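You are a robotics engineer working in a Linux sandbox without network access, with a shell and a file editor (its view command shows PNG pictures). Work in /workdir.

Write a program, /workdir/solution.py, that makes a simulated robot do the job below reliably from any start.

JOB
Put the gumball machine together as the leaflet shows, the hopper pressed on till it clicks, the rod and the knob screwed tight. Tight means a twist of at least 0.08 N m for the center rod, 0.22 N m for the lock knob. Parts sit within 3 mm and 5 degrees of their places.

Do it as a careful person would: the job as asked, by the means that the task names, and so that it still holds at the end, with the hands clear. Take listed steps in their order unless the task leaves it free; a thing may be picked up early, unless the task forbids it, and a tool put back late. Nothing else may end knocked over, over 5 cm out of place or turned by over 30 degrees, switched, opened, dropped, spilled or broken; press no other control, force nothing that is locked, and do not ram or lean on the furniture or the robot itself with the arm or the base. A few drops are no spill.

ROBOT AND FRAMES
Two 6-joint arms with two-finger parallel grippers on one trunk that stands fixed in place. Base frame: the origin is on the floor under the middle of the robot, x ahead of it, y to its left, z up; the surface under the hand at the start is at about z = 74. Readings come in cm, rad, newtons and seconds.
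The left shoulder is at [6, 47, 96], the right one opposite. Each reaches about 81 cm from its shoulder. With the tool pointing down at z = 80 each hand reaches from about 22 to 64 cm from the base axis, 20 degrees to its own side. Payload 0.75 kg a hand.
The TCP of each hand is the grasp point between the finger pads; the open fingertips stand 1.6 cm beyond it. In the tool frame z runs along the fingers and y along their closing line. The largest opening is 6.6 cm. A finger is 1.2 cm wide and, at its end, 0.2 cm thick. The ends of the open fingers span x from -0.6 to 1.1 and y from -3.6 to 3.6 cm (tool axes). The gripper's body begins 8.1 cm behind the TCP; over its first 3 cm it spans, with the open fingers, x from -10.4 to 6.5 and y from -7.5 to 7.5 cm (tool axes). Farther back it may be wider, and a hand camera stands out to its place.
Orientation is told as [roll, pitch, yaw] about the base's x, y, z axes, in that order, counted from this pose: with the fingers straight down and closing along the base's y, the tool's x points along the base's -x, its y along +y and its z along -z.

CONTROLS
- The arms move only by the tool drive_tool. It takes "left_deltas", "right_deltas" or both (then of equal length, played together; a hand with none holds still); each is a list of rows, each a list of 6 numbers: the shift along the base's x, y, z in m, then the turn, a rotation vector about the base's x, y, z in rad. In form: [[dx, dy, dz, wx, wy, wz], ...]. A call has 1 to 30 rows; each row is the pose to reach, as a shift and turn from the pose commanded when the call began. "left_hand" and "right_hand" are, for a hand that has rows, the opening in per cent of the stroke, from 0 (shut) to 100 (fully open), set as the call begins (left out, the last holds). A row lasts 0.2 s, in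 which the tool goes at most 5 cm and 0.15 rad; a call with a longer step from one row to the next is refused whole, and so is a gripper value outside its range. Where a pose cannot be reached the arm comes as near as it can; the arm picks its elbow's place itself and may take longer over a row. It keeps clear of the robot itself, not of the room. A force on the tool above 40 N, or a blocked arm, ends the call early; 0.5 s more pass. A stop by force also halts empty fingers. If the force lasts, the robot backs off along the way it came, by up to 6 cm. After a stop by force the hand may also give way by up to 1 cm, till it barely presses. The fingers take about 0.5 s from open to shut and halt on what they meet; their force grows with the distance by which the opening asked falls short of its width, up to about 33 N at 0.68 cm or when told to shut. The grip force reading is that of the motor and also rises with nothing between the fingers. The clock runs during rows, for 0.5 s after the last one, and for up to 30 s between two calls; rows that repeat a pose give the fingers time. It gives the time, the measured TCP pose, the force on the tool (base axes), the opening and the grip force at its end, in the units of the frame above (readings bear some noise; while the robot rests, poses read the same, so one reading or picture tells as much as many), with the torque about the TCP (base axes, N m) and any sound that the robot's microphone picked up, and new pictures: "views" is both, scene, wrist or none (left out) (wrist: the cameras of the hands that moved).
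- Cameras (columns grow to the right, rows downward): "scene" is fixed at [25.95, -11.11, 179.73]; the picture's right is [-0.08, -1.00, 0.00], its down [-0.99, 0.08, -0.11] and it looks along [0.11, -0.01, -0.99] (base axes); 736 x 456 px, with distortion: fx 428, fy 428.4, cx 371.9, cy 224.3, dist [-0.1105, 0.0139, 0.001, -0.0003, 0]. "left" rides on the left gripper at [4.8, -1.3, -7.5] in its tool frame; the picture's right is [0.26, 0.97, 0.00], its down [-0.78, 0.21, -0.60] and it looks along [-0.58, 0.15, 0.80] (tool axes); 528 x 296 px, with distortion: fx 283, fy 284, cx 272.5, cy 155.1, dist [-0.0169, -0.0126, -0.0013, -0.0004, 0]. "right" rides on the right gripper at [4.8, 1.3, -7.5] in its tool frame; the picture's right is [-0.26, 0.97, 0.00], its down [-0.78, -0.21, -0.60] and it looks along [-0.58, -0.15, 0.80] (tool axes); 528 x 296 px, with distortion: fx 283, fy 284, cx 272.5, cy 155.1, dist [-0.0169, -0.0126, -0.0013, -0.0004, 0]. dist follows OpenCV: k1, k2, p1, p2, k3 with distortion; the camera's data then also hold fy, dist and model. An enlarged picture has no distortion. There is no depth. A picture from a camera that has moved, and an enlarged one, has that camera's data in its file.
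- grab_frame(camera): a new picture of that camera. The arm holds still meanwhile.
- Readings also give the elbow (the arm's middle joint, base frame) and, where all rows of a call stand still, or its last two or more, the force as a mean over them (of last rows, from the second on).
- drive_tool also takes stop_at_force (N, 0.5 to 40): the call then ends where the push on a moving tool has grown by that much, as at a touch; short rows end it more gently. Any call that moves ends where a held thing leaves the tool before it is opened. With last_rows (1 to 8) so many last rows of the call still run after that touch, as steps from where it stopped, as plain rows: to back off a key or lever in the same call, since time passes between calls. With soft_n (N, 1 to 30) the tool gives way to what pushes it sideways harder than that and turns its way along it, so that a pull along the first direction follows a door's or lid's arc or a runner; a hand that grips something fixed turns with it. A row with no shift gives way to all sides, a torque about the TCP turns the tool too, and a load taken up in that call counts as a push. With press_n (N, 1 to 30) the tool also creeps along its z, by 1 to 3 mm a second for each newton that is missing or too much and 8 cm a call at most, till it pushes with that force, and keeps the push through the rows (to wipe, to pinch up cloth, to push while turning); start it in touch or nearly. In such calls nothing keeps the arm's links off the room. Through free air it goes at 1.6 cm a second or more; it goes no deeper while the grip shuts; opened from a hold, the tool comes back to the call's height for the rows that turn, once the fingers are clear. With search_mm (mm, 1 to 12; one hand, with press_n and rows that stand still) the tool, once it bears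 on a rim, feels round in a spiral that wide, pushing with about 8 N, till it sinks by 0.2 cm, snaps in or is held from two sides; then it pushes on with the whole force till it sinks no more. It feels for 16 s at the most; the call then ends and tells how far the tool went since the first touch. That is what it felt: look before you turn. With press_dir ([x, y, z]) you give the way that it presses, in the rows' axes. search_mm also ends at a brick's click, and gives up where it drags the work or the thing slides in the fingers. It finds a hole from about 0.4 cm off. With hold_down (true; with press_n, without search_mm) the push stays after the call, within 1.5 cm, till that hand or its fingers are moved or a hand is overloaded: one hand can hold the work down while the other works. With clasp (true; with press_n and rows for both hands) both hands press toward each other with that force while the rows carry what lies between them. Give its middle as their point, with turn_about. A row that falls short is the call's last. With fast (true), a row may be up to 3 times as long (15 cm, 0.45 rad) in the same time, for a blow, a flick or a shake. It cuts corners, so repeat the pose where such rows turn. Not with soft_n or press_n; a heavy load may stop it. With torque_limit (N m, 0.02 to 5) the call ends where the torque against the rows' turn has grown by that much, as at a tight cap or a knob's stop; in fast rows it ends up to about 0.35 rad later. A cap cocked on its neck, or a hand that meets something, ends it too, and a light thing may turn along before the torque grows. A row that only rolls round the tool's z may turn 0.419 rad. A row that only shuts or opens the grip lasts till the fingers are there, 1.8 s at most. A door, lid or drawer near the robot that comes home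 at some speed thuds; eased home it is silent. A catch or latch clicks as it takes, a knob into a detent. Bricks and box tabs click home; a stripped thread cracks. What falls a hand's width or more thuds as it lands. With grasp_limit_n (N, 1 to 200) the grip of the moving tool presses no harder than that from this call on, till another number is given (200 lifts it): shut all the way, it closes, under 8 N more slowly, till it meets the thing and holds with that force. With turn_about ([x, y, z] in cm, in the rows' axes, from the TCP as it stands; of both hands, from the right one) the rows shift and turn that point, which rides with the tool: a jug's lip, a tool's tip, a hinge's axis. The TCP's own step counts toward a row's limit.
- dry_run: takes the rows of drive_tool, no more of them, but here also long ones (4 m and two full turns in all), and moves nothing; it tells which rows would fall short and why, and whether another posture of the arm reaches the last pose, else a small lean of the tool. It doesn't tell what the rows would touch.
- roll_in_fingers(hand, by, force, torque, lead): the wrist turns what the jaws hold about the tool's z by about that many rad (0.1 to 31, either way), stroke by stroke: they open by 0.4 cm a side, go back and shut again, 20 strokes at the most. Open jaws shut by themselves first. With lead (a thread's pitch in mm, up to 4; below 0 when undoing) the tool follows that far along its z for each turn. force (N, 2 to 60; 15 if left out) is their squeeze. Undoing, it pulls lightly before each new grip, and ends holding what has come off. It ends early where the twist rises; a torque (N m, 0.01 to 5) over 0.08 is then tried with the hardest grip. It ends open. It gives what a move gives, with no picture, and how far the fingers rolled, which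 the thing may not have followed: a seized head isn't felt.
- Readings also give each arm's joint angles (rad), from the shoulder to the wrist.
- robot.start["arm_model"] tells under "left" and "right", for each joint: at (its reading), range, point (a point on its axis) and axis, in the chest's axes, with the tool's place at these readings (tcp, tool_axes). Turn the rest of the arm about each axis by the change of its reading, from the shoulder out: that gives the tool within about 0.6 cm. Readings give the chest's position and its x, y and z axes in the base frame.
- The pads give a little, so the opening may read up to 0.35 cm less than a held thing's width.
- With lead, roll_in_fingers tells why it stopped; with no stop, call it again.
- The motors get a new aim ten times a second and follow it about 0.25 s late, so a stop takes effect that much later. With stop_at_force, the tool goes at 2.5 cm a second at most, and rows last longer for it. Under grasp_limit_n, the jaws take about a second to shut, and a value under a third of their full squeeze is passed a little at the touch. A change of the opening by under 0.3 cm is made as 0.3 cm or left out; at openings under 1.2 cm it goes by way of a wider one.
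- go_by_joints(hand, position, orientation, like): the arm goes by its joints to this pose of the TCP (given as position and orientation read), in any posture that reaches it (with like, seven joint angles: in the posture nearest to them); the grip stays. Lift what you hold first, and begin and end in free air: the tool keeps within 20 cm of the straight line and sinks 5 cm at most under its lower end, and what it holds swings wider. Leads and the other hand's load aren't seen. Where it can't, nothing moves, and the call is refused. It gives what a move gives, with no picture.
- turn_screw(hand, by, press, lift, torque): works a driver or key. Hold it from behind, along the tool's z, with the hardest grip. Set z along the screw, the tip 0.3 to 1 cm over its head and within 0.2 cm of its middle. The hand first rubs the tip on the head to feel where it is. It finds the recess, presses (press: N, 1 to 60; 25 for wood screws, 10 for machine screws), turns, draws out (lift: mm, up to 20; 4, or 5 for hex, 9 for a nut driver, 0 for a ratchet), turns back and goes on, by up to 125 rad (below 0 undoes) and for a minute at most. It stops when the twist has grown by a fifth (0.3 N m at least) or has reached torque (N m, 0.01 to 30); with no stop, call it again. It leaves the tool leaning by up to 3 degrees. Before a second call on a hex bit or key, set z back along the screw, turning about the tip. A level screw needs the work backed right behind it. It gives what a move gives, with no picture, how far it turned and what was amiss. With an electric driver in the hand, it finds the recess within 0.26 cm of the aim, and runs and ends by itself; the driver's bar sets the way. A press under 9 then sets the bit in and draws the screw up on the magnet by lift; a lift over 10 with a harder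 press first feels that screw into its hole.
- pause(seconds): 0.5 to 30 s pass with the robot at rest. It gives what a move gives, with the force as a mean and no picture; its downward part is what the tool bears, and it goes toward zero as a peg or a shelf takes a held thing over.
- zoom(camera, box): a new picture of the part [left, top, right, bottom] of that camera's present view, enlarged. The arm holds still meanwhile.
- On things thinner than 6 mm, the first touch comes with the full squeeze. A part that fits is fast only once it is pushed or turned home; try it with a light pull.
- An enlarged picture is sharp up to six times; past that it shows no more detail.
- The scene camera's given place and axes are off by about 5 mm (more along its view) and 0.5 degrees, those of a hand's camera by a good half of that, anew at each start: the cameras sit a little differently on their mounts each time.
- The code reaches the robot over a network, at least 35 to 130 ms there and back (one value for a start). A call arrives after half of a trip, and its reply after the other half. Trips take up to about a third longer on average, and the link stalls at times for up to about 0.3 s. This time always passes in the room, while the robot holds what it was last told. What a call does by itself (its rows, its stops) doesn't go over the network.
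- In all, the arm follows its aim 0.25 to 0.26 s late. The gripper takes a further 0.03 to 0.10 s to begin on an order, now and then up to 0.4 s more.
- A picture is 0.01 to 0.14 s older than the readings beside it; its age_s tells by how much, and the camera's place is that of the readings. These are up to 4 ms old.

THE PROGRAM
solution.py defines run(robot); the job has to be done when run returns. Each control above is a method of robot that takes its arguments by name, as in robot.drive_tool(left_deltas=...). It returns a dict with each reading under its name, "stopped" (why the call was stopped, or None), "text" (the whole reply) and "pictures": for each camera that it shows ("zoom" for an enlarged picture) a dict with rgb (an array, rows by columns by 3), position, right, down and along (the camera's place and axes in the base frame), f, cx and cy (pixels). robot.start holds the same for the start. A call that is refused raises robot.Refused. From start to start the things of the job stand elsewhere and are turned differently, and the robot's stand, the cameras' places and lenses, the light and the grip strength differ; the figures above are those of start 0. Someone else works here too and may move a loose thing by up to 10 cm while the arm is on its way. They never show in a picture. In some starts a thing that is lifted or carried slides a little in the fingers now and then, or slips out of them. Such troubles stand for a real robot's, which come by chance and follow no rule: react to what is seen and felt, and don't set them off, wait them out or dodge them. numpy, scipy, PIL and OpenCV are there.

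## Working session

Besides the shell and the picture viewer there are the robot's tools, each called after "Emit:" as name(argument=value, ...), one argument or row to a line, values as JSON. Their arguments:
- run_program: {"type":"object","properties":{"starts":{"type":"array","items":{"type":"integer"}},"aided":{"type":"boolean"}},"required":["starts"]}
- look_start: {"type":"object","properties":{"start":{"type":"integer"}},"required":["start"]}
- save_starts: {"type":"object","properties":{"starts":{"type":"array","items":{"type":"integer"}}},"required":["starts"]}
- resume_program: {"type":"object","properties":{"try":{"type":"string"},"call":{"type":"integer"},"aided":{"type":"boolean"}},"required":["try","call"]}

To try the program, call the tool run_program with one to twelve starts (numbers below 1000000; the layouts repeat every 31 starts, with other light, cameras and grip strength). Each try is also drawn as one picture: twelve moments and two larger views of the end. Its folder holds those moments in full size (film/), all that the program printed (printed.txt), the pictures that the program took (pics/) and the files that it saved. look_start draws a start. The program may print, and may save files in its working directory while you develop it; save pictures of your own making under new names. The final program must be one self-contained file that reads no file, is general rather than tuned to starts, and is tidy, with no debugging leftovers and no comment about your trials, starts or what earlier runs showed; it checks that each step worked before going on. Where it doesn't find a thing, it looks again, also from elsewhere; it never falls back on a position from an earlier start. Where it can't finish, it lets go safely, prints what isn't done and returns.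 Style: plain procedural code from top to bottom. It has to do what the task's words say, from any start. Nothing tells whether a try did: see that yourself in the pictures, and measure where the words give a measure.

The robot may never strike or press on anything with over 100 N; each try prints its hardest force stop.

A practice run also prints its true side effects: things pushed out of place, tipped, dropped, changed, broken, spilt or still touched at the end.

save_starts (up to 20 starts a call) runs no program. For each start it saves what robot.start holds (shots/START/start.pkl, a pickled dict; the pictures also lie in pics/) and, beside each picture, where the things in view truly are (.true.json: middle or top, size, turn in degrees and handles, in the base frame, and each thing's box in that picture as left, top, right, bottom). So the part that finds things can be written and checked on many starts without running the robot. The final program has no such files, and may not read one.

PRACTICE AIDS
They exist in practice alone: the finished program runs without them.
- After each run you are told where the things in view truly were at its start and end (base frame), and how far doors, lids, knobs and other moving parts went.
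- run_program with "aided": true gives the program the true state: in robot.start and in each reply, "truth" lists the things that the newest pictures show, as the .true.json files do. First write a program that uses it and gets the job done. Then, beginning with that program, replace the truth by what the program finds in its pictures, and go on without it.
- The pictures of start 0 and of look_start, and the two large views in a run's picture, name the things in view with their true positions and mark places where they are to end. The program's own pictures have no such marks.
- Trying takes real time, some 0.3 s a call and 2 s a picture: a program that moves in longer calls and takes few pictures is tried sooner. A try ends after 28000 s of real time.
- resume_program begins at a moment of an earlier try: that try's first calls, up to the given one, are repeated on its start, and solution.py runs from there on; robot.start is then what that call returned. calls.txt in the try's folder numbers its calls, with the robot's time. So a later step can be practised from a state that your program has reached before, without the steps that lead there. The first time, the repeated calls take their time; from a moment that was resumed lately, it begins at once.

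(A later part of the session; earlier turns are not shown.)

```bash
cd /workdir; cat src/e_moving.py src/f_handling.py
```

```text
# ---------------------------------------------------------------- moving

SPAN = 59.7
FULL_OPENING = 6.6
SLACK = np.array([0.0035, 0.014, 0.008, 0.0045, 0.0045, 0.0045])
BACK_OFF = np.array([0.015, 0.05, 0.03, 0.03, 0.03, 0.03])
BODIES = {"base": (5.0, 5.0, 0.3, 9.0), "cup": (2.5, 2.4, 0, 3.8), "mechanism": (2.8, 1.9, 0, 4.5), "hopper": (5.2, 5.2, 0, 5.0),
          "wheel": (0, 0, 3.4, 2.5), "plate": (0, 0, 3.4, 1.6), "rod": (0, 0, 0.8, 11.0), "globe": (0, 0, 6.0, 9.6),
          "ring": (0, 0, 4.4, 1.2), "lid": (0, 0, 4.85, 3.1), "knob": (0, 0, 1.4, 2.1), "stand": (2.6, 2.6, 0, 2.5)}
PLINTH = (6.4, 6.4, 0, 1.1)
TOLLS = dict.fromkeys(BODIES, 5.0) | {"rod": 20.0, "globe": 8.0, "hopper": 7.0}
HAND_POINTS = np.vstack([np.mgrid[-3:3:3j, -7.5:7.5:7j, -12:-8.1:2j].reshape(3, -1).T,
                         np.mgrid[3:6.8:2j, -3.5:3.5:3j, -11:-7.3:2j].reshape(3, -1).T,
                         np.mgrid[-10.4:-5:3j, -4:4:4j, -11:-8.1:2j].reshape(3, -1).T,
                         np.mgrid[-14:-11:2j, -4:4:4j, -16:-11:2j].reshape(3, -1).T,
                         np.mgrid[-4:4:3j, -4:4:3j, -26:-14:4j].reshape(3, -1).T])


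class Trouble(Exception):
    pass


def hand_points(width):
    fingers = [(x, side * (width / 2 + y), z) for side in (1, -1) for z, x0, x1, thick in
               ((1.5, -0.15, 0.85, 0.2), (0, -0.7, 1.2, 0.85), (-1.6, -1.3, 1.5, 1.55), (-3.3, -1.9, 1.8, 2.3), (-5.3, -2.7, 3.2, 2.9))
               for x in (x0, x1) for y in (0, thick)]
    return np.vstack([HAND_POINTS, fingers])


def arm_points(hand, tool, points):
    """These points of the tool, and points on the underside of the forearm, when the tool has this pose."""
    joints, wrist = joints_for(hand, tool), SHOULDER[hand] + wrist_of(hand, tool)
    axes = turn([0, 0, joints[0]])
    elbow = SHOULDER[hand] + axes @ turn([0, joints[1], 0]) @ LINKS[1]
    line = np.linspace(wrist, elbow, 8) - 4.5 * UP
    return np.vstack([apply(tool, points), line + 3.5 * axes[:, 1], line, line - 3.5 * axes[:, 1]])


def obstacles(world, without=(), fixed=()):
    """The things that stand in the room, each as its pose, the rounded box about it and the cost of moving it away."""
    return [(placed(world, name), body, TOLLS[name] if name in loose(world) and name not in (*fixed, *world["stuck"]) else np.inf)
            for name, body in list(BODIES.items()) + [("base", PLINTH)]
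            if name in world["local"] and name not in without and world["parent"][name] not in HANDS]


def loose(world):
    return [name for name in SEATS if world["parent"][name] == "table"]


def machine(world):
    return ["base"] + [name for name in SEATS if world["parent"][name] in MESHES]


def sideways_gap(thing, points):
    place, (x, y, radius, _) = thing[:2]
    local = np.abs((points[..., :2] - place[:2, 3]) @ turn([0, 0, yaw_of(place)])[:2, :2]) - [x, y]
    return np.linalg.norm(np.maximum(local, 0), axis=-1) + np.minimum(local.max(-1), 0) - radius


def gap_to(thing, points):
    return np.maximum(sideways_gap(thing, points), points[..., 2] - thing[0][2, 3] - thing[1][3]).min(-1)


def clearance(world, things, points):
    """The least distance from these points to the things and to what leans behind the parts."""
    return min([(world["back"] + 0.3 * (points[:, 2] - TABLE_Z) - points[:, 0]).min()] + [gap_to(thing, points) for thing in things])


def in_reach(hand, tool, span=SPAN):
    joints = joints_for(hand, tool)
    return 22 < length(wrist_of(hand, tool)) < span and abs(joints[3]) < 1.2 and 0.3 < joints[4] < 2.1 and abs(joints[5]) < 2.6


def heading(hand, point):
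    return float(np.arctan2(point[1] - SHOULDER[hand][1], point[0] - SHOULDER[hand][0]))


def raised(t, height):
    return pose(UP * height) @ t


def joints_to(world, hand, goal):
    """The joint readings at which the tool truly is at the goal; a goal that is too far is drawn in."""
    goal = goal @ inverse(world["local"][hand])
    wrist = wrist_of(hand, goal)
    too_far = max(1 - np.sqrt(max((SPAN + 0.3) ** 2 - wrist[2] ** 2, 1)) / length(wrist[:2]), 0)
    return joints_for(hand, pose(-too_far * wrist * [1, 1, 0]) @ goal) - world["offsets"][hand]


def percent(width):
    return float(np.clip(100 * width / FULL_OPENING, 0, 100))


def drive(world, hand, aims, width=None, **options):
    """Plays a list of joint aims as rows, with more rows put in where a step would be too long."""
    path = [world["aim"][hand]]
    for aim in aims:
        step = difference(forward(hand, aim)[0], forward(hand, path[-1])[0])
        path += list(np.linspace(path[-1], aim, 2 + int(max(length(step[:3]) / 4.5, length(step[3:]) / 0.135)))[1:])
    if width is not None:
        options[hand + "_hand"] = percent(width)
    for first in range(1, len(path), 22):
        start = forward(hand, world["aim"][hand])[0]
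        rows = [(difference(forward(hand, aim)[0], start) * [0.01, 0.01, 0.01, 1, 1, 1]).tolist() for aim in path[first:first + 22]]
        reply = call(world, "drive_tool", **{hand + "_deltas": rows}, **options)
        world["aim"][hand] = path[first:first + 22][-1]
        if reply["stopped"]:
            world["aim"][hand] = joints_for(hand, world["read"][hand]) + world["bias"][hand]
            fix_aim(world, hand)
            break
    name = world["held"].get(hand)
    if name and ("left the tool" in str(reply["stopped"]) or opening(world, hand) < 0.5 * world["width"]):
        del world["held"][hand]
        over_seat = length((placed(world, name) - placed(world, "base"))[:2, 3]) < 6
        hang(world, name, SEATS[name][0] if over_seat else "table")
        raise Trouble(f"the {name} slipped out of the fingers")
    return reply


def fix_aim(world, hand):
    """Has the robot command exactly the pose that this program takes for the commanded one."""
    aim = forward(hand, world["aim"][hand])[0]
    call(world, "go_by_joints", hand=hand, position=aim[:3, 3].tolist(),
         orientation=Rotation.from_matrix(aim[:3, :3] @ DOWN).as_euler("xyz").tolist())


def glide(world, hand, goals, pace=3.5, free=True, **options):
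    """Goes along straight lines through the goals. Each joint is led by the slack that its friction makes."""
    joints, here, aims = joints_for(hand, world["read"][hand]), placed(world, hand), []
    for goal in goals:
        step, first, last = difference(goal, here), joints_to(world, hand, here), joints_to(world, hand, goal)
        count = 1 + int(max(length(step[:3]) / pace, np.abs(last - first).max() / 0.12, length(step[3:]) / 0.12))
        shares = np.arange(1, count + 1) / count
        if goal is goals[-1]:
            shares = np.r_[shares[:-1], 1 - np.array([0.45, 0.15, 0, 0]) / count]
        for share in shares:
            rot = forward(hand, first + share * (last - first) + world["offsets"][hand])[0] @ world["local"][hand]
            after = joints_to(world, hand, pose(here[:3, 3] + share * step[:3], rot[:3, :3]))
            world["way"][hand] = np.where(np.abs(after - joints) > 0.002, np.sign(after - joints), world["way"][hand])
            joints = after
            aims.append(joints + world["bias"][hand] + SLACK * world["way"][hand])
        here = goal
    reply = drive(world, hand, aims, **options)
    if reply["stopped"]:
        raise Trouble(f"the {hand} hand was stopped on its way")
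    if free:
        world["bias"][hand] = world["bias"][hand] + 0.8 * (joints - joints_for(hand, world["read"][hand]))


def settle(world, hand, goal, point, tolerance, tries=8, scale=1.0):
    """Brings a point of the tool close to where the goal has it, coming each time from above and from the same side."""
    for attempt in range(tries):
        joints = joints_to(world, hand, goal)
        way = np.where(joints_to(world, hand, raised(goal, -1)) - joints > 1e-3, 1.0, -1.0)
        way[[0, 3, 5]] = -1
        rest = joints + world["bias"][hand] + SLACK * way
        world["way"][hand] = way
        drive(world, hand, [rest - way * BACK_OFF * scale * share for share in (1, 1, 1, 0.6, 0.3, 0.1, 0, 0)])
        world["bias"][hand] = world["bias"][hand] + (0.9 if attempt == 0 else 0.5) * (joints - joints_for(hand, world["read"][hand]))
        miss = apply(placed(world, hand), point) - apply(goal, point)
        if length(miss[:2]) < tolerance and abs(miss[2]) < max(2 * tolerance, 0.12):
            return True
    return False


def carried_points(world, hand):
    """Points of a hand and of what it holds, in the tool's frame."""
    points = hand_points(opening(world, hand))
    if hand in world["held"]:
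        points = np.vstack([points, apply(inverse(placed(world, hand)), outline(world, world["held"][hand]))])
    return points


def travel(world, hand, goal, **options):
    """Goes up, over everything that stands on the way, and down to the goal."""
    here, points, things = placed(world, hand), carried_points(world, hand), obstacles(world)
    first, last = joints_to(world, hand, here), joints_to(world, hand, goal)
    height = min(here[2, 3], goal[2, 3])
    for share in np.linspace(0, 1, 25):
        level = pose((here[:3, 3] + share * (goal[:3, 3] - here[:3, 3])) * [1, 1, 0], forward(hand, first + share * (last - first))[0][:3, :3])
        while height < 112:
            spots = arm_points(hand, raised(level, height), points)
            if min([spots[:, 2].min() - TABLE_Z] + [gap_to(thing, spots) for thing in things]) > 2.2:
                break
            height += 0.5
    goals = [raised(end, height - end[2, 3]) for end in (here, goal) if end[2, 3] < height - 0.3]
    if here[2, 3] >= height - 0.3 and goals and length(difference(goal, here)[:2]) < 0.5:
        goals = []
    glide(world, hand, goals + [goal], **options)


def park(world, hand):
    side = np.sign(SHOULDER[hand][1])
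    goal = pose([30, 58 * side, 106], turn([0, 0, 0.4 * side]) @ DOWN)
    if length(difference(goal, placed(world, hand))[:3]) > 4:
        glide(world, hand, [raised(placed(world, hand), max(104 - placed(world, hand)[2, 3], 0)), goal], pace=4.2)


def set_fingers(world, hand, width, rows=4, **options):
    return drive(world, hand, [world["aim"][hand]] * rows, width, **options)


def calibrate(world, hand):
    """Finds how the hand's camera sits, from the fingers in its own pictures."""
    for width in (FULL_OPENING, 3.0):
        set_fingers(world, hand, width)
        tips = [(x, y * (width / 2 + 2), z) for x, z in ((-1.5, 2), (2, -1)) for y in (1, -1)]
        observe(world, snap(world, hand, apply(placed(world, hand), tips)), hand)
    set_fingers(world, hand, FULL_OPENING)


def view_pose(world, hand, name, yaw):
    """A free pose from which the hand's camera has a part in view, with the hand turned as near to this yaw as it can."""
    middle, things, points = apply(placed(world, name), MESHES[name]["middle"]), obstacles(world), hand_points(FULL_OPENING)
    nearest = 13 + 1.3 * MESHES[name]["radius"]
    towards = heading(hand, middle)
    yaws = towards + np.linspace(-2.4, 2.4, 17)
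    choices = [(abs(wrap(way - yaw)) + 3 * lean + extra / 6, way, lean, nearest + extra)
               for way in np.r_[yaw, yaws] for lean in (0, 0.15, 0.3, 0.45) for extra in (0, 3, 6, 10, 15)]
    for _, way, lean, distance in sorted(choices):
        rot = turn([0, 0, way]) @ turn([0, -lean, 0]) @ DOWN
        tool = pose(middle - rot @ (world["mount"][hand][:3, 3] + distance * np.array([-0.47, -0.1 * world["mount"][hand][1, 3], 0.87])), rot)
        if in_reach(hand, tool, SPAN - 1) and clearance(world, things, arm_points(hand, tool, points)) > 2.5:
            return tool
    raise Trouble(f"there is no place from which to look at the {name}")


# ---------------------------------------------------------------- picking up and putting down

# For each part: the height of the fingertips, the width between them, and for a part that is taken by its wall
# the wall's distance from the middle.
GRIPS = {"base": (6.2, 0.58, 4.91), "cup": (2.3, 4.8, 0), "mechanism": (3.3, 2.27, 0), "hopper": (1.8, 0.96, 0),
         "wheel": (1.2, 2.14, 0), "plate": (0.6, 3.4, 0), "rod": (4.6, 1.39, 0), "globe": (8.95, 0.3, 3.72),
         "ring": (0.35, 1.08, 3.86), "lid": (2.0, 3.17, 0), "knob": (0.35, 2.8, 0)}
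LENGTHS = {"cup": 5.0, "mechanism": 5.5}
GRIP_STEPS = {"base": 4, "cup": 4, "mechanism": 4, "rod": 6}
TIP = np.array([0.3, 0, 1.5])


def grips(name):
    """The poses, in a part's frame, in which a tool can hold it, each with its lean."""
    height, _, wall = GRIPS[name]
    count = GRIP_STEPS.get(name, 24)
    tip = TIP * [0.5 if name in ("rod", "knob") else 1, 1, 1]
    for lean in (0, 0.17, 0.33, 0.48, 0.62, 0.75, 0.88):
        for yaw in np.arange(count) * 2 * np.pi / count:
            for side in ((0, 2.35, -2.35) if name == "cup" else (wall, -wall) if wall else (0,)):
                spot = turn([0, 0, yaw]) @ [0.8 * lean, side, height + 0.4 * lean]
                rot = turn([0, 0, yaw]) @ turn([0, -lean, 0]) @ DOWN
                if name == "mechanism":
                    spot[1] = 0.96 if lengthwise(rot) else 0.39
                if name != "base" or spot[1] > -1:
                    yield pose(spot - rot @ tip, rot), lean


def lengthwise(grip):
    return abs(grip[0, 1]) > 0.7


def grip_width(name, grip):
    if name == "cup" and abs(inverse(grip)[1, 3]) > 1:
        return 0.21
    return LENGTHS[name] if name in LENGTHS and lengthwise(grip) else GRIPS[name][1]


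def open_width(name, grip):
    return min(grip_width(name, grip) + (3.2 if name == "rod" else 2.1), FULL_OPENING)


def look_at(world, hand, name, extra=1.0):
    return observe(world, snap(world, hand, outline(world, name, extra)), name)


def square_up_cup(world, hand):
    """The cup is only a little longer than wide. Tells from near by which way it lies, and whether that is as thought."""
    view, thought = snap(world, hand, outline(world, "cup", 0.5)), world["local"]["cup"]
    merits = []
    for local in (thought, thought @ pose(yaw=np.pi / 2)):
        set_frame(world, "cup", world["parent"]["cup"], local, [0.2, 0.2, 0.03, 0.003, 0.003, 0.03])
        fit = measure(world, view, "cup")
        merits.append(fit["merit"] if fit else 0)
    print("   cup merits", merits)  # DBG
    if merits[0] + 0.02 > merits[1]:
        world["local"]["cup"] = thought
    return merits[0] + 0.02 > merits[1]


def grasp(world, name, hand, grip):
    """Looks at a part on the way down to it, and shuts the fingers on it with this grip."""
    width, above = grip_width(name, grip), BODIES[name][3] - GRIPS[name][0] + 1.5
    park(world, HANDS[hand == "left"])
    travel(world, hand, view_pose(world, hand, name, yaw_of(placed(world, name) @ grip @ pose(rot=DOWN))), width=FULL_OPENING)
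    loosen(world, name, [0.3, 0.3, 0, 0, 0, 0.03])
    if not (look_at(world, hand, name, 3.0) and look_at(world, hand, name)):
        raise Trouble(f"the {name} isn't where it was")
    if name == "cup" and not square_up_cup(world, hand):
        raise Trouble("the cup lies the other way round")
    travel(world, hand, raised(placed(world, name) @ grip, above))
    if not look_at(world, hand, name):
        raise Trouble(f"the {name} isn't where it was")
    set_fingers(world, hand, open_width(name, grip), 2)
    settle(world, hand, raised(placed(world, name) @ grip, above), TIP, 0.25, 2)
    glide(world, hand, [raised(placed(world, name) @ grip, 0.3)], pace=1.0)
    look_at(world, hand, name)
    settle(world, hand, placed(world, name) @ grip, TIP, 0.08, 4, 0.7)
    print("   pick miss", (difference(placed(world, hand), placed(world, name) @ grip) * [10, 10, 10, 57, 57, 57]).round(1))  # DBG
    set_fingers(world, hand, 0, 6, grasp_limit_n=200)
    print("   width", name, opening(world, hand))  # DBG
    if not max(width - 0.45, 0.5 * width) < opening(world, hand) < width + 0.35:
        raise Trouble(f"the fingers didn't get the {name}")


def pick(world, name, hand, grip):
    """Takes a part with this grip, lifts it a little and looks how it sits in the fingers."""
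    grasp(world, name, hand, grip)
    take_along(world, hand, name, grip)
    glide(world, hand, [raised(placed(world, hand), 4)], pace=1.5)
    look_at_held(world, hand)


def look_at_held(world, hand):
    for scale in (0, 2, 4):
        loosen_grip(world, hand, scale)
        if look_at(world, hand, world["held"][hand]):
            return
    raise Trouble(f"the {world['held'][hand]} doesn't show in the fingers")


def take_along(world, hand, name, grip):
    """Hangs a part on the hand whose fingers have just shut on it and drawn it to their middle."""
    local = inverse(placed(world, hand)) @ placed(world, name)
    local[1, 3] -= apply(local @ grip, TIP)[1]
    set_frame(world, name, hand, local, np.zeros(6))
    world["held"][hand], world["width"] = name, opening(world, hand)
    loosen_grip(world, hand, 1.5)


def loosen_grip(world, hand, scale):
    """Allows for the held part having slid or swung between the fingers."""
    name = world["held"][hand]
    local, carry = world["local"][name], np.eye(6)
    carry[:3, 3:] = np.cross(np.eye(3), local[:3, 3] - TIP).T
    spread = scale * np.array([0.13, 0.06, 0.13, 0.06 if GRIPS[name][2] else 0.025, 0.05, 0.04])
    change = np.kron(np.eye(2), local[:3, :3].T) @ carry * spread
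    world["doubt"][SLOT[name], SLOT[name]] += change @ change.T


def let_go(world, hand, parent, spread):
    name = world["held"].pop(hand)
    hang(world, name, parent)
    loosen(world, name, spread)
    set_fingers(world, hand, opening(world, hand) + 1.1, 4, grasp_limit_n=200)


def tool_for(world, hand, place):
    """The tool's pose that has the held part at this place."""
    return place @ inverse(world["local"][world["held"][hand]])


def put_down(world, hand, place):
    name = world["held"][hand]
    travel(world, hand, tool_for(world, hand, raised(place, 3)))
    loosen_grip(world, hand, 1.0)
    look_at(world, hand, name)
    settle(world, hand, tool_for(world, hand, raised(place, 0.3)), TIP, 0.3, 2)
    glide(world, hand, [tool_for(world, hand, raised(place, -0.25))], pace=0.3, free=False)
    let_go(world, hand, "table", np.zeros(6))
    place = world["local"][name]
    set_frame(world, name, "table", pose(place[:3, 3] * [1, 1, 0], yaw=yaw_of(place)), [0.3, 0.3, 0, 0, 0, 0.06])
    glide(world, hand, [raised(placed(world, hand), BODIES[name][3] - GRIPS[name][0] + 2.5)], pace=1.5)
```

```bash
cd /workdir; cat src/f_planning.py
```

```text
# ---------------------------------------------------------------- making room and bringing things within reach

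WORK_REACH = 51.5
HAND_OVER = np.array([30.0, 0.0, TABLE_Z])
SPOTS = GRID[::5, ::5].reshape(-1, 3)
NO_LANE = np.zeros((0, 3))


def footprint(name, place, extra=0.0):
    """Points all over the ground that a part covers at this place."""
    x, y, radius, _ = PLINTH if name == "base" else BODIES[name]
    angles = (np.arange(24) + 0.5) * np.pi / 12
    ways = np.column_stack([np.cos(angles), np.sin(angles), np.zeros(24)])
    rim = np.clip(ways * 1.6, -1, 1) * [x, y, 0] + ways * (radius + extra)
    return apply(place, np.vstack([rim, 0.65 * rim[::2], 0.3 * rim[::4]]))


def inside_area(world, points):
    cells = np.clip(np.round((points - GRID[0, 0])[..., :2] / CELL).astype(int), 0, np.array(GRID.shape[:2]) - 1)
    return world["area"][cells[..., 0], cells[..., 1]]


def from_shoulder(points, hand="right"):
    return np.linalg.norm(points[..., :2] - SHOULDER[hand][:2], axis=-1)


def room_for(name, hand, grip, place):
    """The points that an arm takes up when it grips a part at this place."""
    return arm_points(hand, place @ grip, hand_points(open_width(name, grip)))


def hindrance(world, things, points):
    """What it costs to have these points clear: for the things that must be moved first, and for coming near others."""
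    gaps = np.array([clearance(world, [], points)] + [gap_to(thing, points) for thing in things])
    tolls = np.array([np.inf] + [thing[2] for thing in things])
    return tolls[gaps < 0.6].sum() + 0.5 * (3 - gaps[gaps >= 0.6].min(initial=3))


def grip_cost(world, things, name, hand, grip, place):
    tool = place @ grip
    if not in_reach(hand, tool) or apply(tool, HAND_POINTS)[:, 2].min() < TABLE_Z + 1.6:
        return np.inf
    return (hindrance(world, things, room_for(name, hand, grip, place)) + 3 * tilt_of(grip @ pose(rot=DOWN))
            + 0.2 * abs(joints_for(hand, tool)[5]) + 0.15 * max(length(wrist_of(hand, tool)) - 56, 0))


def grip_choices(world, things, name, place):
    """The ways to take a part at this place, best first, as (cost, hand, tool pose in the part's frame)."""
    choices = [(grip_cost(world, things, name, hand, grip, place), hand, grip) for grip, _ in grips(name) for hand in HANDS]
    return sorted([choice for choice in choices if choice[0] < np.inf], key=lambda choice: choice[0])


def around(world, name, fixed=()):
    """What the hand has to keep clear of when it goes for a part."""
    return obstacles(world, machine(world) if name in machine(world) else [name], fixed)


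def grown_machine(world, name):
    """The room that the machine takes up by the time a part is due, at the site that is meant for it."""
    site = pose(world["shift"]) @ placed(world, "base")
    bodies = [BODIES["base"]] + [(5.2, 5.2, 0, 13.5)] * (name not in LOWER_PARTS) + [(0, 0, 6.0, ROD_TOP)] * (name in UPPER_PARTS)
    return [(site, body, np.inf) for body in bodies]


def plan_fitting(world, name, choices):
    """The cost of the best of these grips with which the right hand can fit a part, that grip, and the part's seat."""
    _, spot, count, _ = SEATS[name]
    site, best = grown_machine(world, name)[0][0], (np.inf, None, None)
    top = ROD_TOP + 1 if name in UPPER_PARTS else spot[2] + 5
    for cost, hand, grip in choices:
        upright, across = grip[2, 2] < -0.999, name not in LENGTHS or grip_width(name, grip) in (LENGTHS["cup"], GRIPS["mechanism"][1])
        if hand == "right" and across and (upright or name not in ("cup", "mechanism", "globe")) and cost < best[0]:
            for yaw in np.arange(count) * 2 * np.pi / count:
                tool = raised(site @ pose(spot, yaw=yaw) @ grip, top - spot[2])
                total = (cost + 0.4 * abs(wrap(yaw_of(tool @ pose(rot=DOWN)) - 0.4)) + 0.1 * max(length(wrist_of(hand, tool)) - 57, 0)
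                         + 2 * (name == "hopper" and not upright))
                if total < best[0] and in_reach(hand, tool, SPAN + 1.5):
                    best = (total, grip, pose(spot, yaw=yaw))
    return best


def effort(world, name, place, passes):
    """Roughly what it will cost to fit a part from this place, given the cost of having each hand pass it on."""
    choices = grip_choices(world, obstacles(world, machine(world) + [name]) + grown_machine(world, name), name, place)
    return min([plan_fitting(world, name, choices)[0]] + [cost + passes[hand] for cost, hand, _ in choices])


def plan_place(world, name, choices, lane, fixed):
    """The cost, hand, grip and place for setting a part down off the lane, where it is handy for fitting."""
    things, size = obstacles(world, [name], fixed) + grown_machine(world, "cup"), BODIES[name][1] + BODIES[name][2]
    low = lane[lane[:, 2] < TABLE_Z + BODIES[name][3] + 1]
    spots = SPOTS[inside_area(world, SPOTS) > min(size, 4.5) - 0.7]
    spots = spots[np.linalg.norm(spots[:, None, :2] - low[:, :2], axis=2).min(1, initial=99) > 1.2 * size + 1.2]
    later = 3 * ramp(from_shoulder(spots), 55, 62) + 6 * ramp(from_shoulder(spots), 66, 74) * (not len(lane)) + 1.5 * ramp(np.linalg.norm(spots - things[-1][0][:3, 3], axis=1), 19, 11)
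    if name not in LOWER_PARTS:
        later += ramp(np.linalg.norm(spots - HAND_OVER, axis=1), 14, 6)
    guesses = later + sum(np.where(sideways_gap(thing, spots) < size + 1.2, thing[2], 0) for thing in things)
    plans, kinds = [], []
    for cost, hand, grip in choices:
        kinds.append((hand, round(grip[2, 2], 2), grip_width(name, grip)))
        if kinds.count(kinds[-1]) == 1:
            reach = from_shoulder(spots, hand) < 58 + 21 * np.sin(tilt_of(grip @ pose(rot=DOWN)))
            for k in [k for k in np.argsort(guesses) if reach[k] and guesses[k] < np.inf][:120:3]:
                for swing in (0, 0.5, -0.5):
                    place = pose(spots[k], yaw=heading(hand, spots[k]) + swing - yaw_of(grip @ pose(rot=DOWN)))
                    there = grip_cost(world, things, name, hand, grip, place) + hindrance(world, things, footprint(name, place, 0.6))
                    plans.append((cost + there + later[k], hand, grip, place))
    best, judged = (np.inf, None, None, None), []
    passes = {"left": 6, "right": 4} if len(lane) or fixed else {"left": 40, "right": 30 if "right" in [kind[0] for kind in kinds] else 4}
    for plan in sorted(plans, key=lambda plan: plan[0]):
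        if plan[0] < best[0] and len(judged) < 25 and all(length((plan[3] - other)[:3, 3]) > 2 for other in judged):
            judged.append(plan[3])
            best = min(best, (plan[0] + effort(world, name, plan[3], passes), *plan[1:]), key=lambda plan: plan[0])
    return best


def make_room(world, points, lane, fixed):
    """Moves one loose part out of the room that these points take up. Tells whether any was in the way."""
    for name in loose(world):
        if name not in fixed and gap_to((placed(world, name), BODIES[name]), points) < 0.6:
            relay(world, name, np.vstack([points, lane]), fixed)
            return True
    return False


def relay(world, name, lane=NO_LANE, fixed=()):
    """Moves a part to a handier place off the lane, after those that are in the way of that, or notes that it is stuck."""
    for _ in range(6):
        choices = grip_choices(world, around(world, name, fixed), name, placed(world, name))
        cost, hand, grip, place = plan_place(world, name, choices, lane, fixed)
        if cost == np.inf:
            break
        print("   relay", name, round(cost, 1), hand, place[:2, 3], round(np.degrees(tilt_of(grip @ pose(rot=DOWN)))))  # DBG
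        room = [room_for(name, hand, grip, end) for end in (placed(world, name), place)] + [footprint(name, place, 0.6)]
        if not make_room(world, np.vstack(room), lane, (*fixed, name)):
            pick(world, name, hand, grip)
            put_down(world, hand, place)
            review(world)
            world["stuck"].clear()
            return
    print("   stuck", name)  # DBG
    world["stuck"].add(name)


def fetch(world, name):
    """Gets a part into the right hand, with a grip that suits its seat."""
    for _ in range(6):
        choices = grip_choices(world, around(world, name), name, placed(world, name))
        cost, grip, world["seats"][name] = plan_fitting(world, name, choices)
        if grip is None or cost > choices[0][0] + 7 and name not in world["stuck"]:
            relay(world, name)
        elif not make_room(world, room_for(name, "right", grip, placed(world, name)), NO_LANE, (name,)):
            print("   fetch", name, round(cost, 1), round(np.degrees(tilt_of(grip @ pose(rot=DOWN)))))  # DBG
            pick(world, name, "right", grip)
            return
    raise Trouble(f"the {name} can't be brought within reach")


def plan_site(world):
    """The shift of the base after which the right hand can work upright over it and all parts can be reached."""
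    base = placed(world, "base")
    sites = SPOTS[from_shoulder(SPOTS) < WORK_REACH - 0.7]
    shifts = sites[inside_area(world, sites[:, None] + 0.8 * footprint("base", base * ([1, 1, 1, 0]))).min(1) > 0] - base[:3, 3]
    if from_shoulder(base[:3, 3]) < WORK_REACH:
        shifts = np.vstack([np.zeros(3), shifts[np.linalg.norm(shifts, axis=1) > 2]])
    sites, lengths = base[:3, 3] + shifts, np.linalg.norm(shifts, axis=1)
    costs = (2 * (lengths > 0) + 0.1 * lengths + 0.2 * np.abs(from_shoulder(sites) - 48)
             + 8 * ramp(np.linalg.norm(sites - HAND_OVER, axis=1), 17, 8))
    for name in loose(world) + ["stand"]:
        place = placed(world, name)
        way = footprint(name, place) - np.linspace(0.1, 1, 10)[:, None, None, None] * shifts[:, None]
        gaps = gap_to((base, PLINTH), way).min(0)
        toll = 100 if name in ("stand", "rod", *world["stuck"]) else TOLLS[name]
        costs += np.where((gaps < 1.2) & (lengths > 0), toll, 0) + 0.5 * ramp(gaps, 4, 1)
        if name != "stand":
            choices = grip_choices(world, obstacles(world, ["base", name]), name, place)
            body = (5.2, 5.2, 0, 9.0 if name in LOWER_PARTS else 13.5)
            now = grip_choices(world, around(world, name), name, place)
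            least = np.full(len(shifts), now[0][0] + 8 if now and name != "rod" else 50.0)
            for cost, hand, grip in choices[:40]:
                free = gap_to((base, body), room_for(name, hand, grip, place) - shifts[:, None]) > 1.0
                least[free] = np.minimum(least[free], cost + 4 * (hand == "left"))
            costs += least
    return shifts[costs.argmin()]


def plan_slide(world, shift):
    """The hand and the grip that can slide the base farthest along this shift, and the places on the way."""
    base, things, best = placed(world, "base"), around(world, "base"), (np.inf,)
    for _, hand, grip in grip_choices(world, things, "base", base):
        way = [pose(share * shift) @ base for share in np.linspace(0, 1, 11)]
        costs = np.maximum.accumulate([grip_cost(world, things, "base", hand, grip, place) for place in way])
        for tenths in range(1, 11):
            best = min(best, (costs[tenths] - 0.7 * tenths, hand, grip, way[:tenths + 1]), key=lambda plan: plan[0])
    if best[0] == np.inf:
        raise Trouble("no hand can slide the base")
    return best[1:]


def slide_base(world, hand, grip, shift):
    grasp(world, "base", hand, grip)
    start = placed(world, hand)
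    goal = pose(shift) @ start
    glide(world, hand, [goal], pace=1.0, free=False)
    glide(world, hand, [pose(difference(goal, placed(world, hand))[:3] * [1, 1, 0]) @ goal], pace=0.7, free=False)
    glide(world, hand, [placed(world, hand)], free=False)
    set_fingers(world, hand, open_width("base", grip))
    world["local"]["base"] = pose(difference(placed(world, hand), start)[:3] * [1, 1, 0]) @ world["local"]["base"]
    glide(world, hand, [raised(placed(world, hand), 6)], pace=1.5)
    find(world, ["base"])


def bring_base(world):
    """Slides the base, which is too heavy to lift, to the site for the work."""
    for _ in range(12):
        world["shift"] = shift = plan_site(world)
        if not shift.any():
            return
        lane = np.vstack([footprint("base", pose(share * shift) @ placed(world, "base"), 0.6) for share in np.linspace(0.1, 1, 10)])
        if not (make_room(world, lane, NO_LANE, ("rod",)) or keep_in_reach(world, (5.2, 5.2, 0, 9.0), lane)):
            hand, grip, way = plan_slide(world, shift)
            if not make_room(world, np.vstack([room_for("base", hand, grip, place) for place in way]), lane, ()):
                print("   slide", hand, shift, len(way), round(np.degrees(tilt_of(grip @ pose(rot=DOWN)))))  # DBG
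                slide_base(world, hand, grip, (way[-1] - way[0])[:3, 3])
    raise Trouble("the base can't be brought within reach")


def keep_in_reach(world, body, lane=NO_LANE):
    """Moves one part that the machine would put out of reach if it had this size. Tells whether there was any."""
    for name in loose(world):
        things = obstacles(world, machine(world) + [name]) + [(grown_machine(world, name)[0][0], body, np.inf)]
        if (name not in LOWER_PARTS or body[3] <= 9) and name not in ("rod", *world["stuck"]):
            if not grip_choices(world, things, name, placed(world, name)):
                relay(world, name, lane)
                return True
    return False


def prepare(world, name):
    """Sees to it that the machine, grown by this part, will leave the later ones within reach."""
    if name == "cup":
        bring_base(world)
    for _ in range(6 * (name in ("hopper", "rod"))):
        if not keep_in_reach(world, (5.2, 5.2, 0, 13.5) if name == "hopper" else (0, 0, 6.0, ROD_TOP)):
            break
```

```bash
cd /workdir; cat src/g_fitting.py src/h_screwing.py src/i_main.py; cat dev/devrun.py dev/xlib4.py dev/mk.sh dev/load.py dev/truth.py
```

```text
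# ---------------------------------------------------------------- fitting the parts

# For each part, in the leaflet's order: what it goes on, its place in the base's frame, in how many turns it fits
# there, and how far it slides in. For a screwed part the place is where it stands on the start of its thread.
SEATS = {"cup": ("base", (0, 0.73, 4.19), 2, 0.55), "mechanism": ("base", (0, -4.91, 4.48), 1, 4.5),
         "hopper": ("base", (0, 0, 8.5), 4, 0.55), "wheel": ("hopper", (0, 0, 9.6), 6, 3.9),
         "plate": ("wheel", (0, 0, 10.5), 3, 1.6), "rod": ("hopper", (0, 0, 12.9), 12, 0.6),
         "globe": ("hopper", (0, 0, 9.6), 12, 1.85), "ring": ("hopper", (0, 0, 18.5), 12, 0.75),
         "lid": ("rod", (0, 0, 19.1), 12, 4.2), "knob": ("rod", (0, 0, 22.6), 12, 0.7)}
ROD_TOP = 23.3
LOWER_PARTS = ("cup", "mechanism", "hopper")
UPPER_PARTS = ("globe", "ring", "lid", "knob")


def seat_pose(world, name):
    """Where a part belongs. One that slides over another is centred on that one."""
    place, host = placed(world, "base") @ world["seats"][name], placed(world, SEATS[name][0])
    if SEATS[name][0] != "base":
        place[:3, 3] = apply(host, UP * (inverse(host) @ place)[2, 3])
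    return place


def off_seat(world, name):
    return difference(placed(world, name), seat_pose(world, name))


def watch_pose(world, target, way=-np.pi / 2):
    """A pose of the left hand, clear of the right one, whose camera sees this point from the side."""
    things, points = obstacles(world), hand_points(FULL_OPENING)
    other = arm_points("right", placed(world, "right"), carried_points(world, "right"))
    choices = [(abs(wrap(yaw - way)) + distance / 12 + 1.5 * abs(lean - 0.45), yaw, lean, distance)
               for yaw in heading("left", target) + np.linspace(-0.9, 0.9, 13) for lean in (0.75, 0.6, 0.45, 0.3, 0.15)
               for distance in (30, 33, 36, 40, 45)]
    for _, yaw, lean, distance in sorted(choices):
        rot = turn([0, 0, yaw]) @ turn([0, -lean, 0]) @ DOWN
        tool = pose(target - rot @ (world["mount"]["left"][:3, 3] + distance * np.array([-0.62, 0.08, 0.78])), rot)
        spots = arm_points("left", tool, points)
        if in_reach("left", tool, SPAN - 1) and clearance(world, things, spots) > 3 and np.linalg.norm(spots[:, None] - other, axis=2).min() > 8:
            return tool
    raise Trouble("the left hand has no place from which to watch")


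def watch(world, camera, names):
    """Measures several parts in one picture. Gives the names of those that were seen."""
    view = snap(world, camera, np.vstack([outline(world, name, 0.7) for name in names]))
    return [name for name in names if observe(world, view, name)]


def watch_seat(world, camera, name):
    """Measures a part and those under it in a picture enlarged on the place where they meet."""
    radius = 0.75 * max(BODIES[name][:3]) + 1.8
    view = snap(world, camera, placed(world, name)[:3, 3] + np.mgrid[-radius:radius:2j, -radius:radius:2j, -3:3:2j].reshape(3, -1).T)
    return [other for other in dict.fromkeys([name] + machine(world)[::-1]) if observe(world, view, other)]


def nudge(world, shift, angle=0.0, wait=0, **options):
    """Shifts the right hand's aim and turns it about its own axis, leaving the lead on each joint as it is."""
    first = world["aim"]["right"]
    last = joints_for("right", pose(shift) @ forward("right", first)[0]) + [0, 0, 0, 0, 0, angle]
    return drive(world, "right", [first] * wait + [last] * 3, **options)


def watch_held(world, name, scale):
    """Measures the held part against its seat with both hands' cameras, allowing for more slip where it doesn't show."""
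    for more in (0, 2, 4):
        loosen_grip(world, "right", scale + more)
        if all([name in watch_seat(world, camera, name) for camera in HANDS]):
            return
        print("   not seen by both", name)  # DBG


def bring_over(world, name):
    """Carries the held part over the machine and has both hands' cameras measure it there."""
    entry = SEATS[name][3]
    top = max(placed(world, other)[2, 3] + BODIES[other][3] for other in machine(world))
    travel(world, "right", tool_for(world, "right", raised(seat_pose(world, name), max(entry + 2, top + 1.2 - seat_pose(world, name)[2, 3]))))
    travel(world, "left", watch_pose(world, seat_pose(world, name)[:3, 3] + UP * entry), width=FULL_OPENING)
    loosen_grip(world, "right", 1.5)
    loosen(world, "base", [0.2, 0.2, 0, 0, 0, 0.02])
    seen = watch(world, "right", [name] + machine(world)[::-1]) + watch(world, "left", machine(world) + [name])
    report(world, "over", name)  # DBG
    if "base" not in seen:
        raise Trouble("the base isn't where it was")


def line_up(world, name, offset):
    """Holds the part just over the mouth of its seat, as exactly as the cameras can tell."""
    goal = lambda gap: tool_for(world, "right", pose(offset + UP * (SEATS[name][3] + gap)) @ seat_pose(world, name))
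    glide(world, "right", [goal(1.0)], pace=1.5)
    for attempt in range(6):
        settle(world, "right", goal(0.4), world["local"][name][:3, 3], 0.05)
        watch_held(world, name, 0.15)
        report(world, "lined", name)  # DBG
        miss = off_seat(world, name)
        if length(miss[:2] - offset[:2]) < 0.06 + 0.01 * attempt and length(miss[3:]) < 0.025 + 0.003 * attempt:
            return


def lower(world, name):
    """Lowers the part in short steps until it bears on something. Tells whether it has gone into its seat."""
    start, sent, lag, entry = world["read"]["right"][2, 3], 0.0, 0.0, SEATS[name][3]
    guided = lambda: entry > 3 and off_seat(world, name)[2] < entry - 1.9
    while lag < (0.9 if guided() and off_seat(world, name)[2] > 0.3 else 0.55) and off_seat(world, name)[2] > -0.6:
        nudge(world, -0.35 * UP)
        sent += 0.35
        lag = sent - start + world["read"]["right"][2, 3]
        print("    low", round(sent, 2), round(lag, 2), (off_seat(world, name)[:3] * 10).round(1), world["reply"]["right_mean force"])  # DBG
    nudge(world, UP * max(lag - 0.15, 0))
    watch_held(world, name, 0.5)
    report(world, "lowered", name)  # DBG
    return sits(world, name) or guided()


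def sits(world, name):
    miss = off_seat(world, name)
    return length(miss[:2]) < 0.3 and miss[2] < max(0.3, min(0.3 * SEATS[name][3], 0.45)) and length(miss[3:5]) < 0.07


def press_home(world):
    """Pushes straight down on what the right hand grips until the hopper clicks. Tells whether it did."""
    way = -UP - 0.16 * turn([0, 0, world["aim"]["right"][0]])[:, 0]
    world["heard"], first = "", world["aim"]["right"]
    for _ in range(10):
        reply = nudge(world, 0.5 * way)
        print("    press", reply["right_ft_force"], world["heard"], tr("hopper"))  # DBG
        if "snap" in world["heard"] or reply["stopped"]:
            break
    drive(world, "right", [first] * 3)
    return "snap" in world["heard"]


def insert(world, name):
    """Sets the held part into its seat, trying beside the first aim where it catches on the rim."""
    bring_over(world, name)
    for x, y in ((0, 0), (0, 0), (0.12, 0), (-0.12, 0), (0, 0.12), (0, -0.12)):
        line_up(world, name, np.array([x, y, 0]))
        if lower(world, name) and (name != "hopper" or press_home(world)):
            let_go(world, "right", SEATS[name][0], [0.05, 0.05, 0.1, 0.015, 0.015, 0.015])
            return
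    raise Trouble(f"the {name} doesn't go into its place")


def inspect(world, name):
    """Tells whether a part that the fingers have left sits in its place. It may have slid there by itself."""
    view = snap(world, "left", np.vstack([outline(world, name, 1.0), apply(seat_pose(world, name), MESHES[name]["points"])]))
    left_at, stuck = world["local"][name], measure(world, view, name)
    world["local"][name] = inverse(placed(world, SEATS[name][0])) @ seat_pose(world, name)
    home = measure(world, view, name)
    if stuck and (not home or stuck["merit"] > home["merit"] + 0.02):
        world["local"][name] = left_at
    seen = [name in watch_seat(world, camera, name) for camera in HANDS]
    report(world, "inspected", name)  # DBG
    return any(seen) and sits(world, name)


def pin(world, name, height):
    """Notes that a part is now fast at this height in the base."""
    host = placed(world, SEATS[name][0])
    local = inverse(host) @ placed(world, "base") @ pose(UP * height, yaw=yaw_of(inverse(placed(world, "base")) @ placed(world, name)))
    set_frame(world, name, SEATS[name][0], pose(local[:3, 3] * UP, yaw=yaw_of(local)), [0.03, 0.03, 0.05, 0.003, 0.003, 0.02])


# ---------------------------------------------------------------- screwing

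# For each screwed part: its number of flats, the twist (N m, as read) to which it is tightened, and its height then.
THREADS = {"rod": (6, 0.2, 12.3), "knob": (12, 0.33, 22.2)}
PITCH = 0.1
STROKE = np.pi / 3


def roll(world, angle, wait=0, **options):
    """Turns the right hand about its own axis. It follows the thread down and gives way to what pushes it."""
    axes = turn([0, 0, world["aim"]["right"][0]])
    force = (world["reply"].get("right_mean force") or np.zeros(3)) @ axes
    give = axes @ ((force - np.clip(force, -3, 3)) * [0.012, 0.08, 0.04])
    return nudge(world, give - UP * PITCH * max(angle, 0) / (2 * np.pi), angle, wait, **options)


def twist_felt(world, samples):
    return float(np.mean([call(world, "pause", seconds=0.5)["right_moment"][2] for _ in range(samples)]))


def straddle(world, name):
    """Sets the open fingers on both sides of a part that stands on its thread, square to two flats."""
    flats, place = THREADS[name][0], placed(world, name)
    tools = [place @ pose(yaw=2 * np.pi * k / flats) @ pose([0.1, 0, GRIPS[name][0] + TIP[2]], DOWN) for k in range(flats)]
    tool = min(tools, key=lambda tool: abs(joints_for("right", tool)[5] + STROKE / 2))
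    grip = inverse(place) @ tool
    set_fingers(world, "right", open_width(name, grip), 2)
    glide(world, "right", [raised(tool, 0.3)], pace=1.0)
    for camera in HANDS:
        watch_seat(world, camera, name)
    settle(world, "right", placed(world, name) @ grip, TIP * [0, 0, 1], 0.06, 8, 0.7)
    world["way"]["right"] = np.zeros(6)
    drive(world, "right", [joints_for("right", world["read"]["right"]) + world["bias"]["right"]] * 2)


def screw_down(world, name):
    """Runs a part down its thread in short strokes and tightens it."""
    width, tight = GRIPS[name][1], THREADS[name][1]
    fix_aim(world, "right")
    straddle(world, name)
    turned, twist_now = 0.0, 0.0
    while turned < 2 * np.pi * 9 and twist_now < tight:
        seated = twist_now > 0.075
        set_fingers(world, "right", 0, 3, grasp_limit_n=200 if seated else 14)
        stroke = 0.0
        while stroke < STROKE - 0.01 and twist_now < tight:
            step = min(STROKE / 15 if seated else STROKE / 3, STROKE - stroke)
            reply = roll(world, step, **({"grasp_limit_n": 200, "width": 0} if seated else {}))
            stroke += step
            if seated or reply["right_moment"][2] > 0.06 or opening(world, "right") > width + 0.05:
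                twist_now = twist_felt(world, 5)
                seated = seated or twist_now > 0.075
            print("   ", round(np.degrees(turned + stroke)), round(twist_now, 3), reply["right_moment"][2], reply["right_mean force"], opening(world, "right"), tr(name))  # DBG
        turned += stroke
        roll(world, -stroke if twist_now < tight else 0, 2, width=width + 1.3)
    if twist_now < tight:
        raise Trouble(f"the {name} doesn't get tight")


# ---------------------------------------------------------------- the job

def install(world, name):
    """Does one step of the leaflet."""
    prepare(world, name)
    fetch(world, name)
    mark(world, name + "_held")  # DBG
    insert(world, name)
    mark(world, name + "_in")  # DBG
    if name not in THREADS:
        glide(world, "right", [raised(placed(world, "right"), BODIES[name][3] - GRIPS[name][0] + 1.5)], pace=1.0)
    if not inspect(world, name):
        raise Trouble(f"the {name} doesn't sit in its place")
    if name == "hopper":
        pin(world, name, SEATS[name][1][2])
    if name in THREADS:
        screw_down(world, name)
        pin(world, name, THREADS[name][2])
        glide(world, "right", [raised(placed(world, "right"), BODIES[name][3] - GRIPS[name][0] + 1.5)], pace=1.0)


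def clear_hands(world):
    """Sets down what a hand still holds and takes the hands up and away."""
    for hand in HANDS:
        name = world["held"].get(hand)
        if name:
            glide(world, hand, [raised(placed(world, hand), 1 + SEATS[name][3])], pace=1.0)
            put_down(world, hand, plan_place(world, name, [(0, hand, inverse(world["local"][name]))], NO_LANE, SEATS)[3])
        elif opening(world, hand) < FULL_OPENING - 1:
            set_fingers(world, hand, opening(world, hand) + 0.8, grasp_limit_n=200)
        park(world, hand)


def assemble(world, todo):
    mishaps = 0
    while todo:
        try:
            mark(world, todo[0])  # DBG
            clear_hands(world)
            review(world)
            install(world, todo[0])
            todo.pop(0)
            mishaps = 0
        except Trouble as trouble:
            mishaps += 1
            if mishaps > 4:
                raise
            print(f"{todo[0]}: {trouble}; trying again")


def run(robot):
    world, todo = new_world(robot), list(SEATS)
    try:
        survey(world)
        for hand in HANDS:
            calibrate(world, hand)
        assemble(world, todo)
        print("The gumball machine is put together.")
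    except (Trouble, robot.Refused) as trouble:
        print(f"Stopped: {trouble}. Not done: {', '.join(todo)}.")
    clear_hands(world)

# ---- dev harness
import pickle,traceback,time
LOG=[]; OBS=[]; TRUTH={}
import builtins
DBG=open('dbg.txt','w')
def print(*a,**k):
    builtins.print(*a,file=DBG,flush=True)
def say(*a):
    print(*a); builtins.print(*a)
np.set_printoptions(precision=2,suppress=True,linewidth=200)
class Proxy:
    def __init__(s,r): s.r=r; s.start=r.start; s.Refused=r.Refused; s.note(r.start)
    def note(s,rep):
        t=rep.get('truth')
        if t:
            for x in (t if isinstance(t,list) else t['things']):
                n=x['name'].split()[-1]
                if n in MESHES and 'foot_top_z' in x: TRUTH[n]=x
    def __getattr__(s,n):
        def f(**kw):
            rep=getattr(s.r,n)(**kw); s.note(rep); LOG.append((n,kw,{k:v for k,v in rep.items() if k not in('pictures',)}))
            extra=[l for l in rep['text'].split('\n') if not l.startswith(('left','right','chest','clock','truth','picture','zoom','1','2','3','4','5','6')) and l.strip()]
            if n not in('zoom','grab_frame') and (extra or rep['stopped']): print('   #%d %s: %s'%(len(LOG),n,' | '.join(extra)[:420]))
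            return rep
        return f
_measure=measure
def measure(world,view,name):
    before=placed(world,name); f=_measure(world,view,name)
    OBS.append(dict(call=len(LOG),name=name,view={k:v for k,v in view.items() if k not in('image','looks')},before=before,fit=f,
        frames={n:placed(world,n) for n in world['local']},parent=dict(world['parent']),width={h:opening(world,h) for h in HANDS},doubt=None if f is None else f['rates']@world['doubt']@f['rates'].T))
    if VERBOSE: print('   obs%d #%d %s %s'%(len(OBS)-1,len(LOG),view['camera'],name),'none' if f is None else 'n%d m%.2f s%.0f %s'%(f['count'],f['merit'],f['surprise'],(f['step']*[10,10,10,57,57,57]).round(1)))
    return f
VERBOSE=True
def from_truth(world):
    for n,x in TRUTH.items():
        set_frame(world,n,'table',pose([x['centre'][0],x['centre'][1],x['foot_top_z'][0]-74],yaw=np.radians(x['yaw']-90*(n=='rod'))),[.3,.3,0,0,0,.03])
    x=TRUTH['rod']; set_frame(world,'stand','table',pose([x['centre'][0],x['centre'][1],0]),[.3,.3,0,0,0,.03])
    world['back']=x['centre'][0]+11
def tell(world,*names):
    for n in names:
        x=TRUTH[n]; T=placed(world,n); c=apply(T,[0,0,BODIES[n][3]/2])
        print('   TRUE',n,x['centre'],x['yaw'],'tilt',x['tilt'],x['foot_top_z'],'| est',c.round(2),round(np.degrees(yaw_of(T)),1),'tilt',round(np.degrees(tilt_of(T)),1))
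def run(robot):
    t0=time.process_time()
    try: main(Proxy(robot))
    except Exception: say(traceback.format_exc()[-700:])
    finally: pickle.dump(dict(log=LOG,obs=OBS),open('log.pkl','wb')); print('cpu',round(time.process_time()-t0),'calls',len(LOG))
def checkpoint(world,tag):
    w={k:v for k,v in world.items() if k not in('robot',)}
    w['reply']={k:v for k,v in w['reply'].items() if k!='pictures'}; w['lens']={c:{k:v for k,v in l.items() if k!='rgb'} for c,l in w['lens'].items()}
    pickle.dump((w,TRUTH,CALL0[0]+len(LOG)),open('cp_%s.pkl'%tag,'wb')); print('CHECKPOINT',tag,CALL0[0]+len(LOG))
CALL0=[0]
def restore(robot,path):
    w,t,n=pickle.load(open(path,'rb')); w['robot']=robot; w.setdefault('heard',''); TRUTH.update(t); CALL0[0]=n
    return w
def rel(world,name,seat):
    return (difference(inverse(placed(world,'base'))@placed(world,name),seat)*[10,10,10,57,57,57]).round(1)
def true_rel(name):
    if name not in TRUTH or 'base' not in TRUTH: return ''
    b,x=TRUTH['base'],TRUTH[name]; d=turn([0,0,-np.radians(b['yaw'])])@(np.array(x['centre'])-b['centre'])
    return 'true rel %s foot %.1f yaw %.0f tilt %d base %s %s'%(d[:2].round(2),x['foot_top_z'][0]-74,wrap(x['yaw']-b['yaw'],360),x['tilt'],b['centre'][:2],b['yaw'])
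def tr(n): x=TRUTH.get(n); return x and (x['centre'],x['yaw'])
def true_w(name):
    if name not in TRUTH or 'base' not in TRUTH: return ''
    x=TRUTH[name]; b=TRUTH['base']; d=np.array(x['centre'])-b['centre']
    return 'TRUE %s foot %.1f yaw %.0f tilt %d'%(d[:2].round(1),x['foot_top_z'][0]-74,x['yaw']-b['yaw'],x['tilt'])
def report(world,tag,name,seat):
    print('  ',tag,name,(off_seat(world,name,seat)*[10,10,10,57,57,57]).round(1),true_w(name),'w',opening(world,'right'))
def fetch(world,name):
    plan=plan_fitting(world,name,placed(world,name))
    if not plan:
        hand,grip,place=plan_relay(world,name); print('relay',name,hand,place[:3,3],round(np.degrees(tilt_of(grip@pose(rot=DOWN)))))
        assert pick(world,name,hand,grip); put_down(world,hand,place); tell(world,name)
        plan=plan_fitting(world,name,placed(world,name))
    grip,seat=plan
    assert pick(world,name,'right',grip); tell(world,name)
    return seat
#!/bin/bash
cd /workdir; cat src/*.py dev/devrun.py "$@" > solution.py; python3 -m py_compile solution.py && rm -rf __pycache__
import glob,sys,pickle,json,time
sys.path.insert(0,'/workdir/dev')
for f in sorted(glob.glob('/workdir/src/*.py')): exec(compile(open(f).read(),f,'exec'),globals())
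from mont import mont
from truth import truth
np.set_printoptions(precision=2,suppress=True,linewidth=200)
def draw(view,shape,place,others,im=None,col=(0,255,0)):
    im=view['rgb'].copy() if im is None else im
    S=edge_samples(view,shape,place,others)
    for u,v in pixels(view,S['points']): im[int(round(v)),int(round(u))]=col
    return im
def drawall(world,view,names):
    view['pose']=placed(world,eye_of(view['camera'])); im=view['rgb'].copy()
    for n in names:
        sh=finger_mesh(opening(world,n),True) if n in HANDS else MESHES[n]; T=placed(world,n)
        draw(view,sh,T,in_the_way(world,view,n,sh,T),im)
    return im
class _R: pass
def world_of(s):
    r=_R(); r.start=pickle.load(open(f'/workdir/shots/{s}/start.pkl','rb')); w=new_world(r); tr=truth(s)
    for n,x in tr.items(): set_frame(w,n,'table',pose([x['centre'][0],x['centre'][1],x['foot_top_z'][0]-74],yaw=np.radians(x['yaw']-90*(n=='rod'))),[.3,.3,0,0,0,.03])
    x=tr['rod']; set_frame(w,'stand','table',pose([x['centre'][0],x['centre'][1],0]),[.3,.3,0,0,0,.03]); w['back']=x['centre'][0]+11
    return w
def run_dir(r): return glob.glob(f'/workdir/runs/{r}*')[0]
def load_run(r): return pickle.load(open(run_dir(r)+'/log.pkl','rb'))
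def obs_view(o):
    v=o['view']; P=v['pose']
    return make_view(dict(rgb=v['rgb'],f=v['f'],cx=v['centre'][0],cy=v['centre'][1],position=P[:3,3],right=P[:3,0],down=P[:3,1],along=P[:3,2]),v['camera'])
def obs_things(o):
    n=o['name']; sh=finger_mesh(o['width'][n],False) if n in HANDS else MESHES[n]
    oth=[] if n in HANDS else [(MESHES[k],T) for k,T in o['frames'].items() if k in MESHES and k!=n]+[(finger_mesh(o['width'][h],True),o['frames'][h]) for h in HANDS]
    T=o['before']; A=T if o['fit'] is None else twist(o['fit']['step'],apply(T,sh['middle']))@T
    return sh,T,A,oth
def show(r,idx,cols=3,scale=1,gamma=.8,raw=False,prior=False):
    O=load_run(r)['obs'] if isinstance(r,str) else r; ims=[]
    for i in idx:
        o=O[i]; v=obs_view(o); sh,T,A,oth=obs_things(o); im=(255*(v['rgb']/255)**gamma).astype(np.uint8)
        if prior: draw(v,sh,T,oth,im,(255,0,255))
        if not raw: draw(v,sh,A,oth,im)
        cv2.putText(im,'%d %s %s %s'%(i,v['camera'],o['name'],'' if o['fit'] is None else '%.2f'%o['fit']['merit']),(2,12),0,.45,(255,255,0))
        ims.append(cv2.resize(im,(528,int(im.shape[0]*528/im.shape[1])),interpolation=cv2.INTER_AREA) if im.shape[1]>528 else im)
    mont(ims,'/tmp/a.png',cols,scale)
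import json,pickle
def truth(s):
    T={}
    for c in ['scene','left','right']:
        for x in json.load(open(f'/workdir/shots/{s%31}/pics/000_{c}.true.json'))['things']:
            if 'foot_top_z' in x: T[x['name'].split()[-1]]=x
    return {k:v for k,v in T.items() if k in 'base cup mechanism wheel plate globe ring lid hopper rod knob'.split()}
_truth=truth
def truth(s):
    T=_truth(s)
    if 'knob' not in T: T['knob']=dict(centre=[34,-14,75],yaw=0,foot_top_z=[74,76.1])
    return T
```

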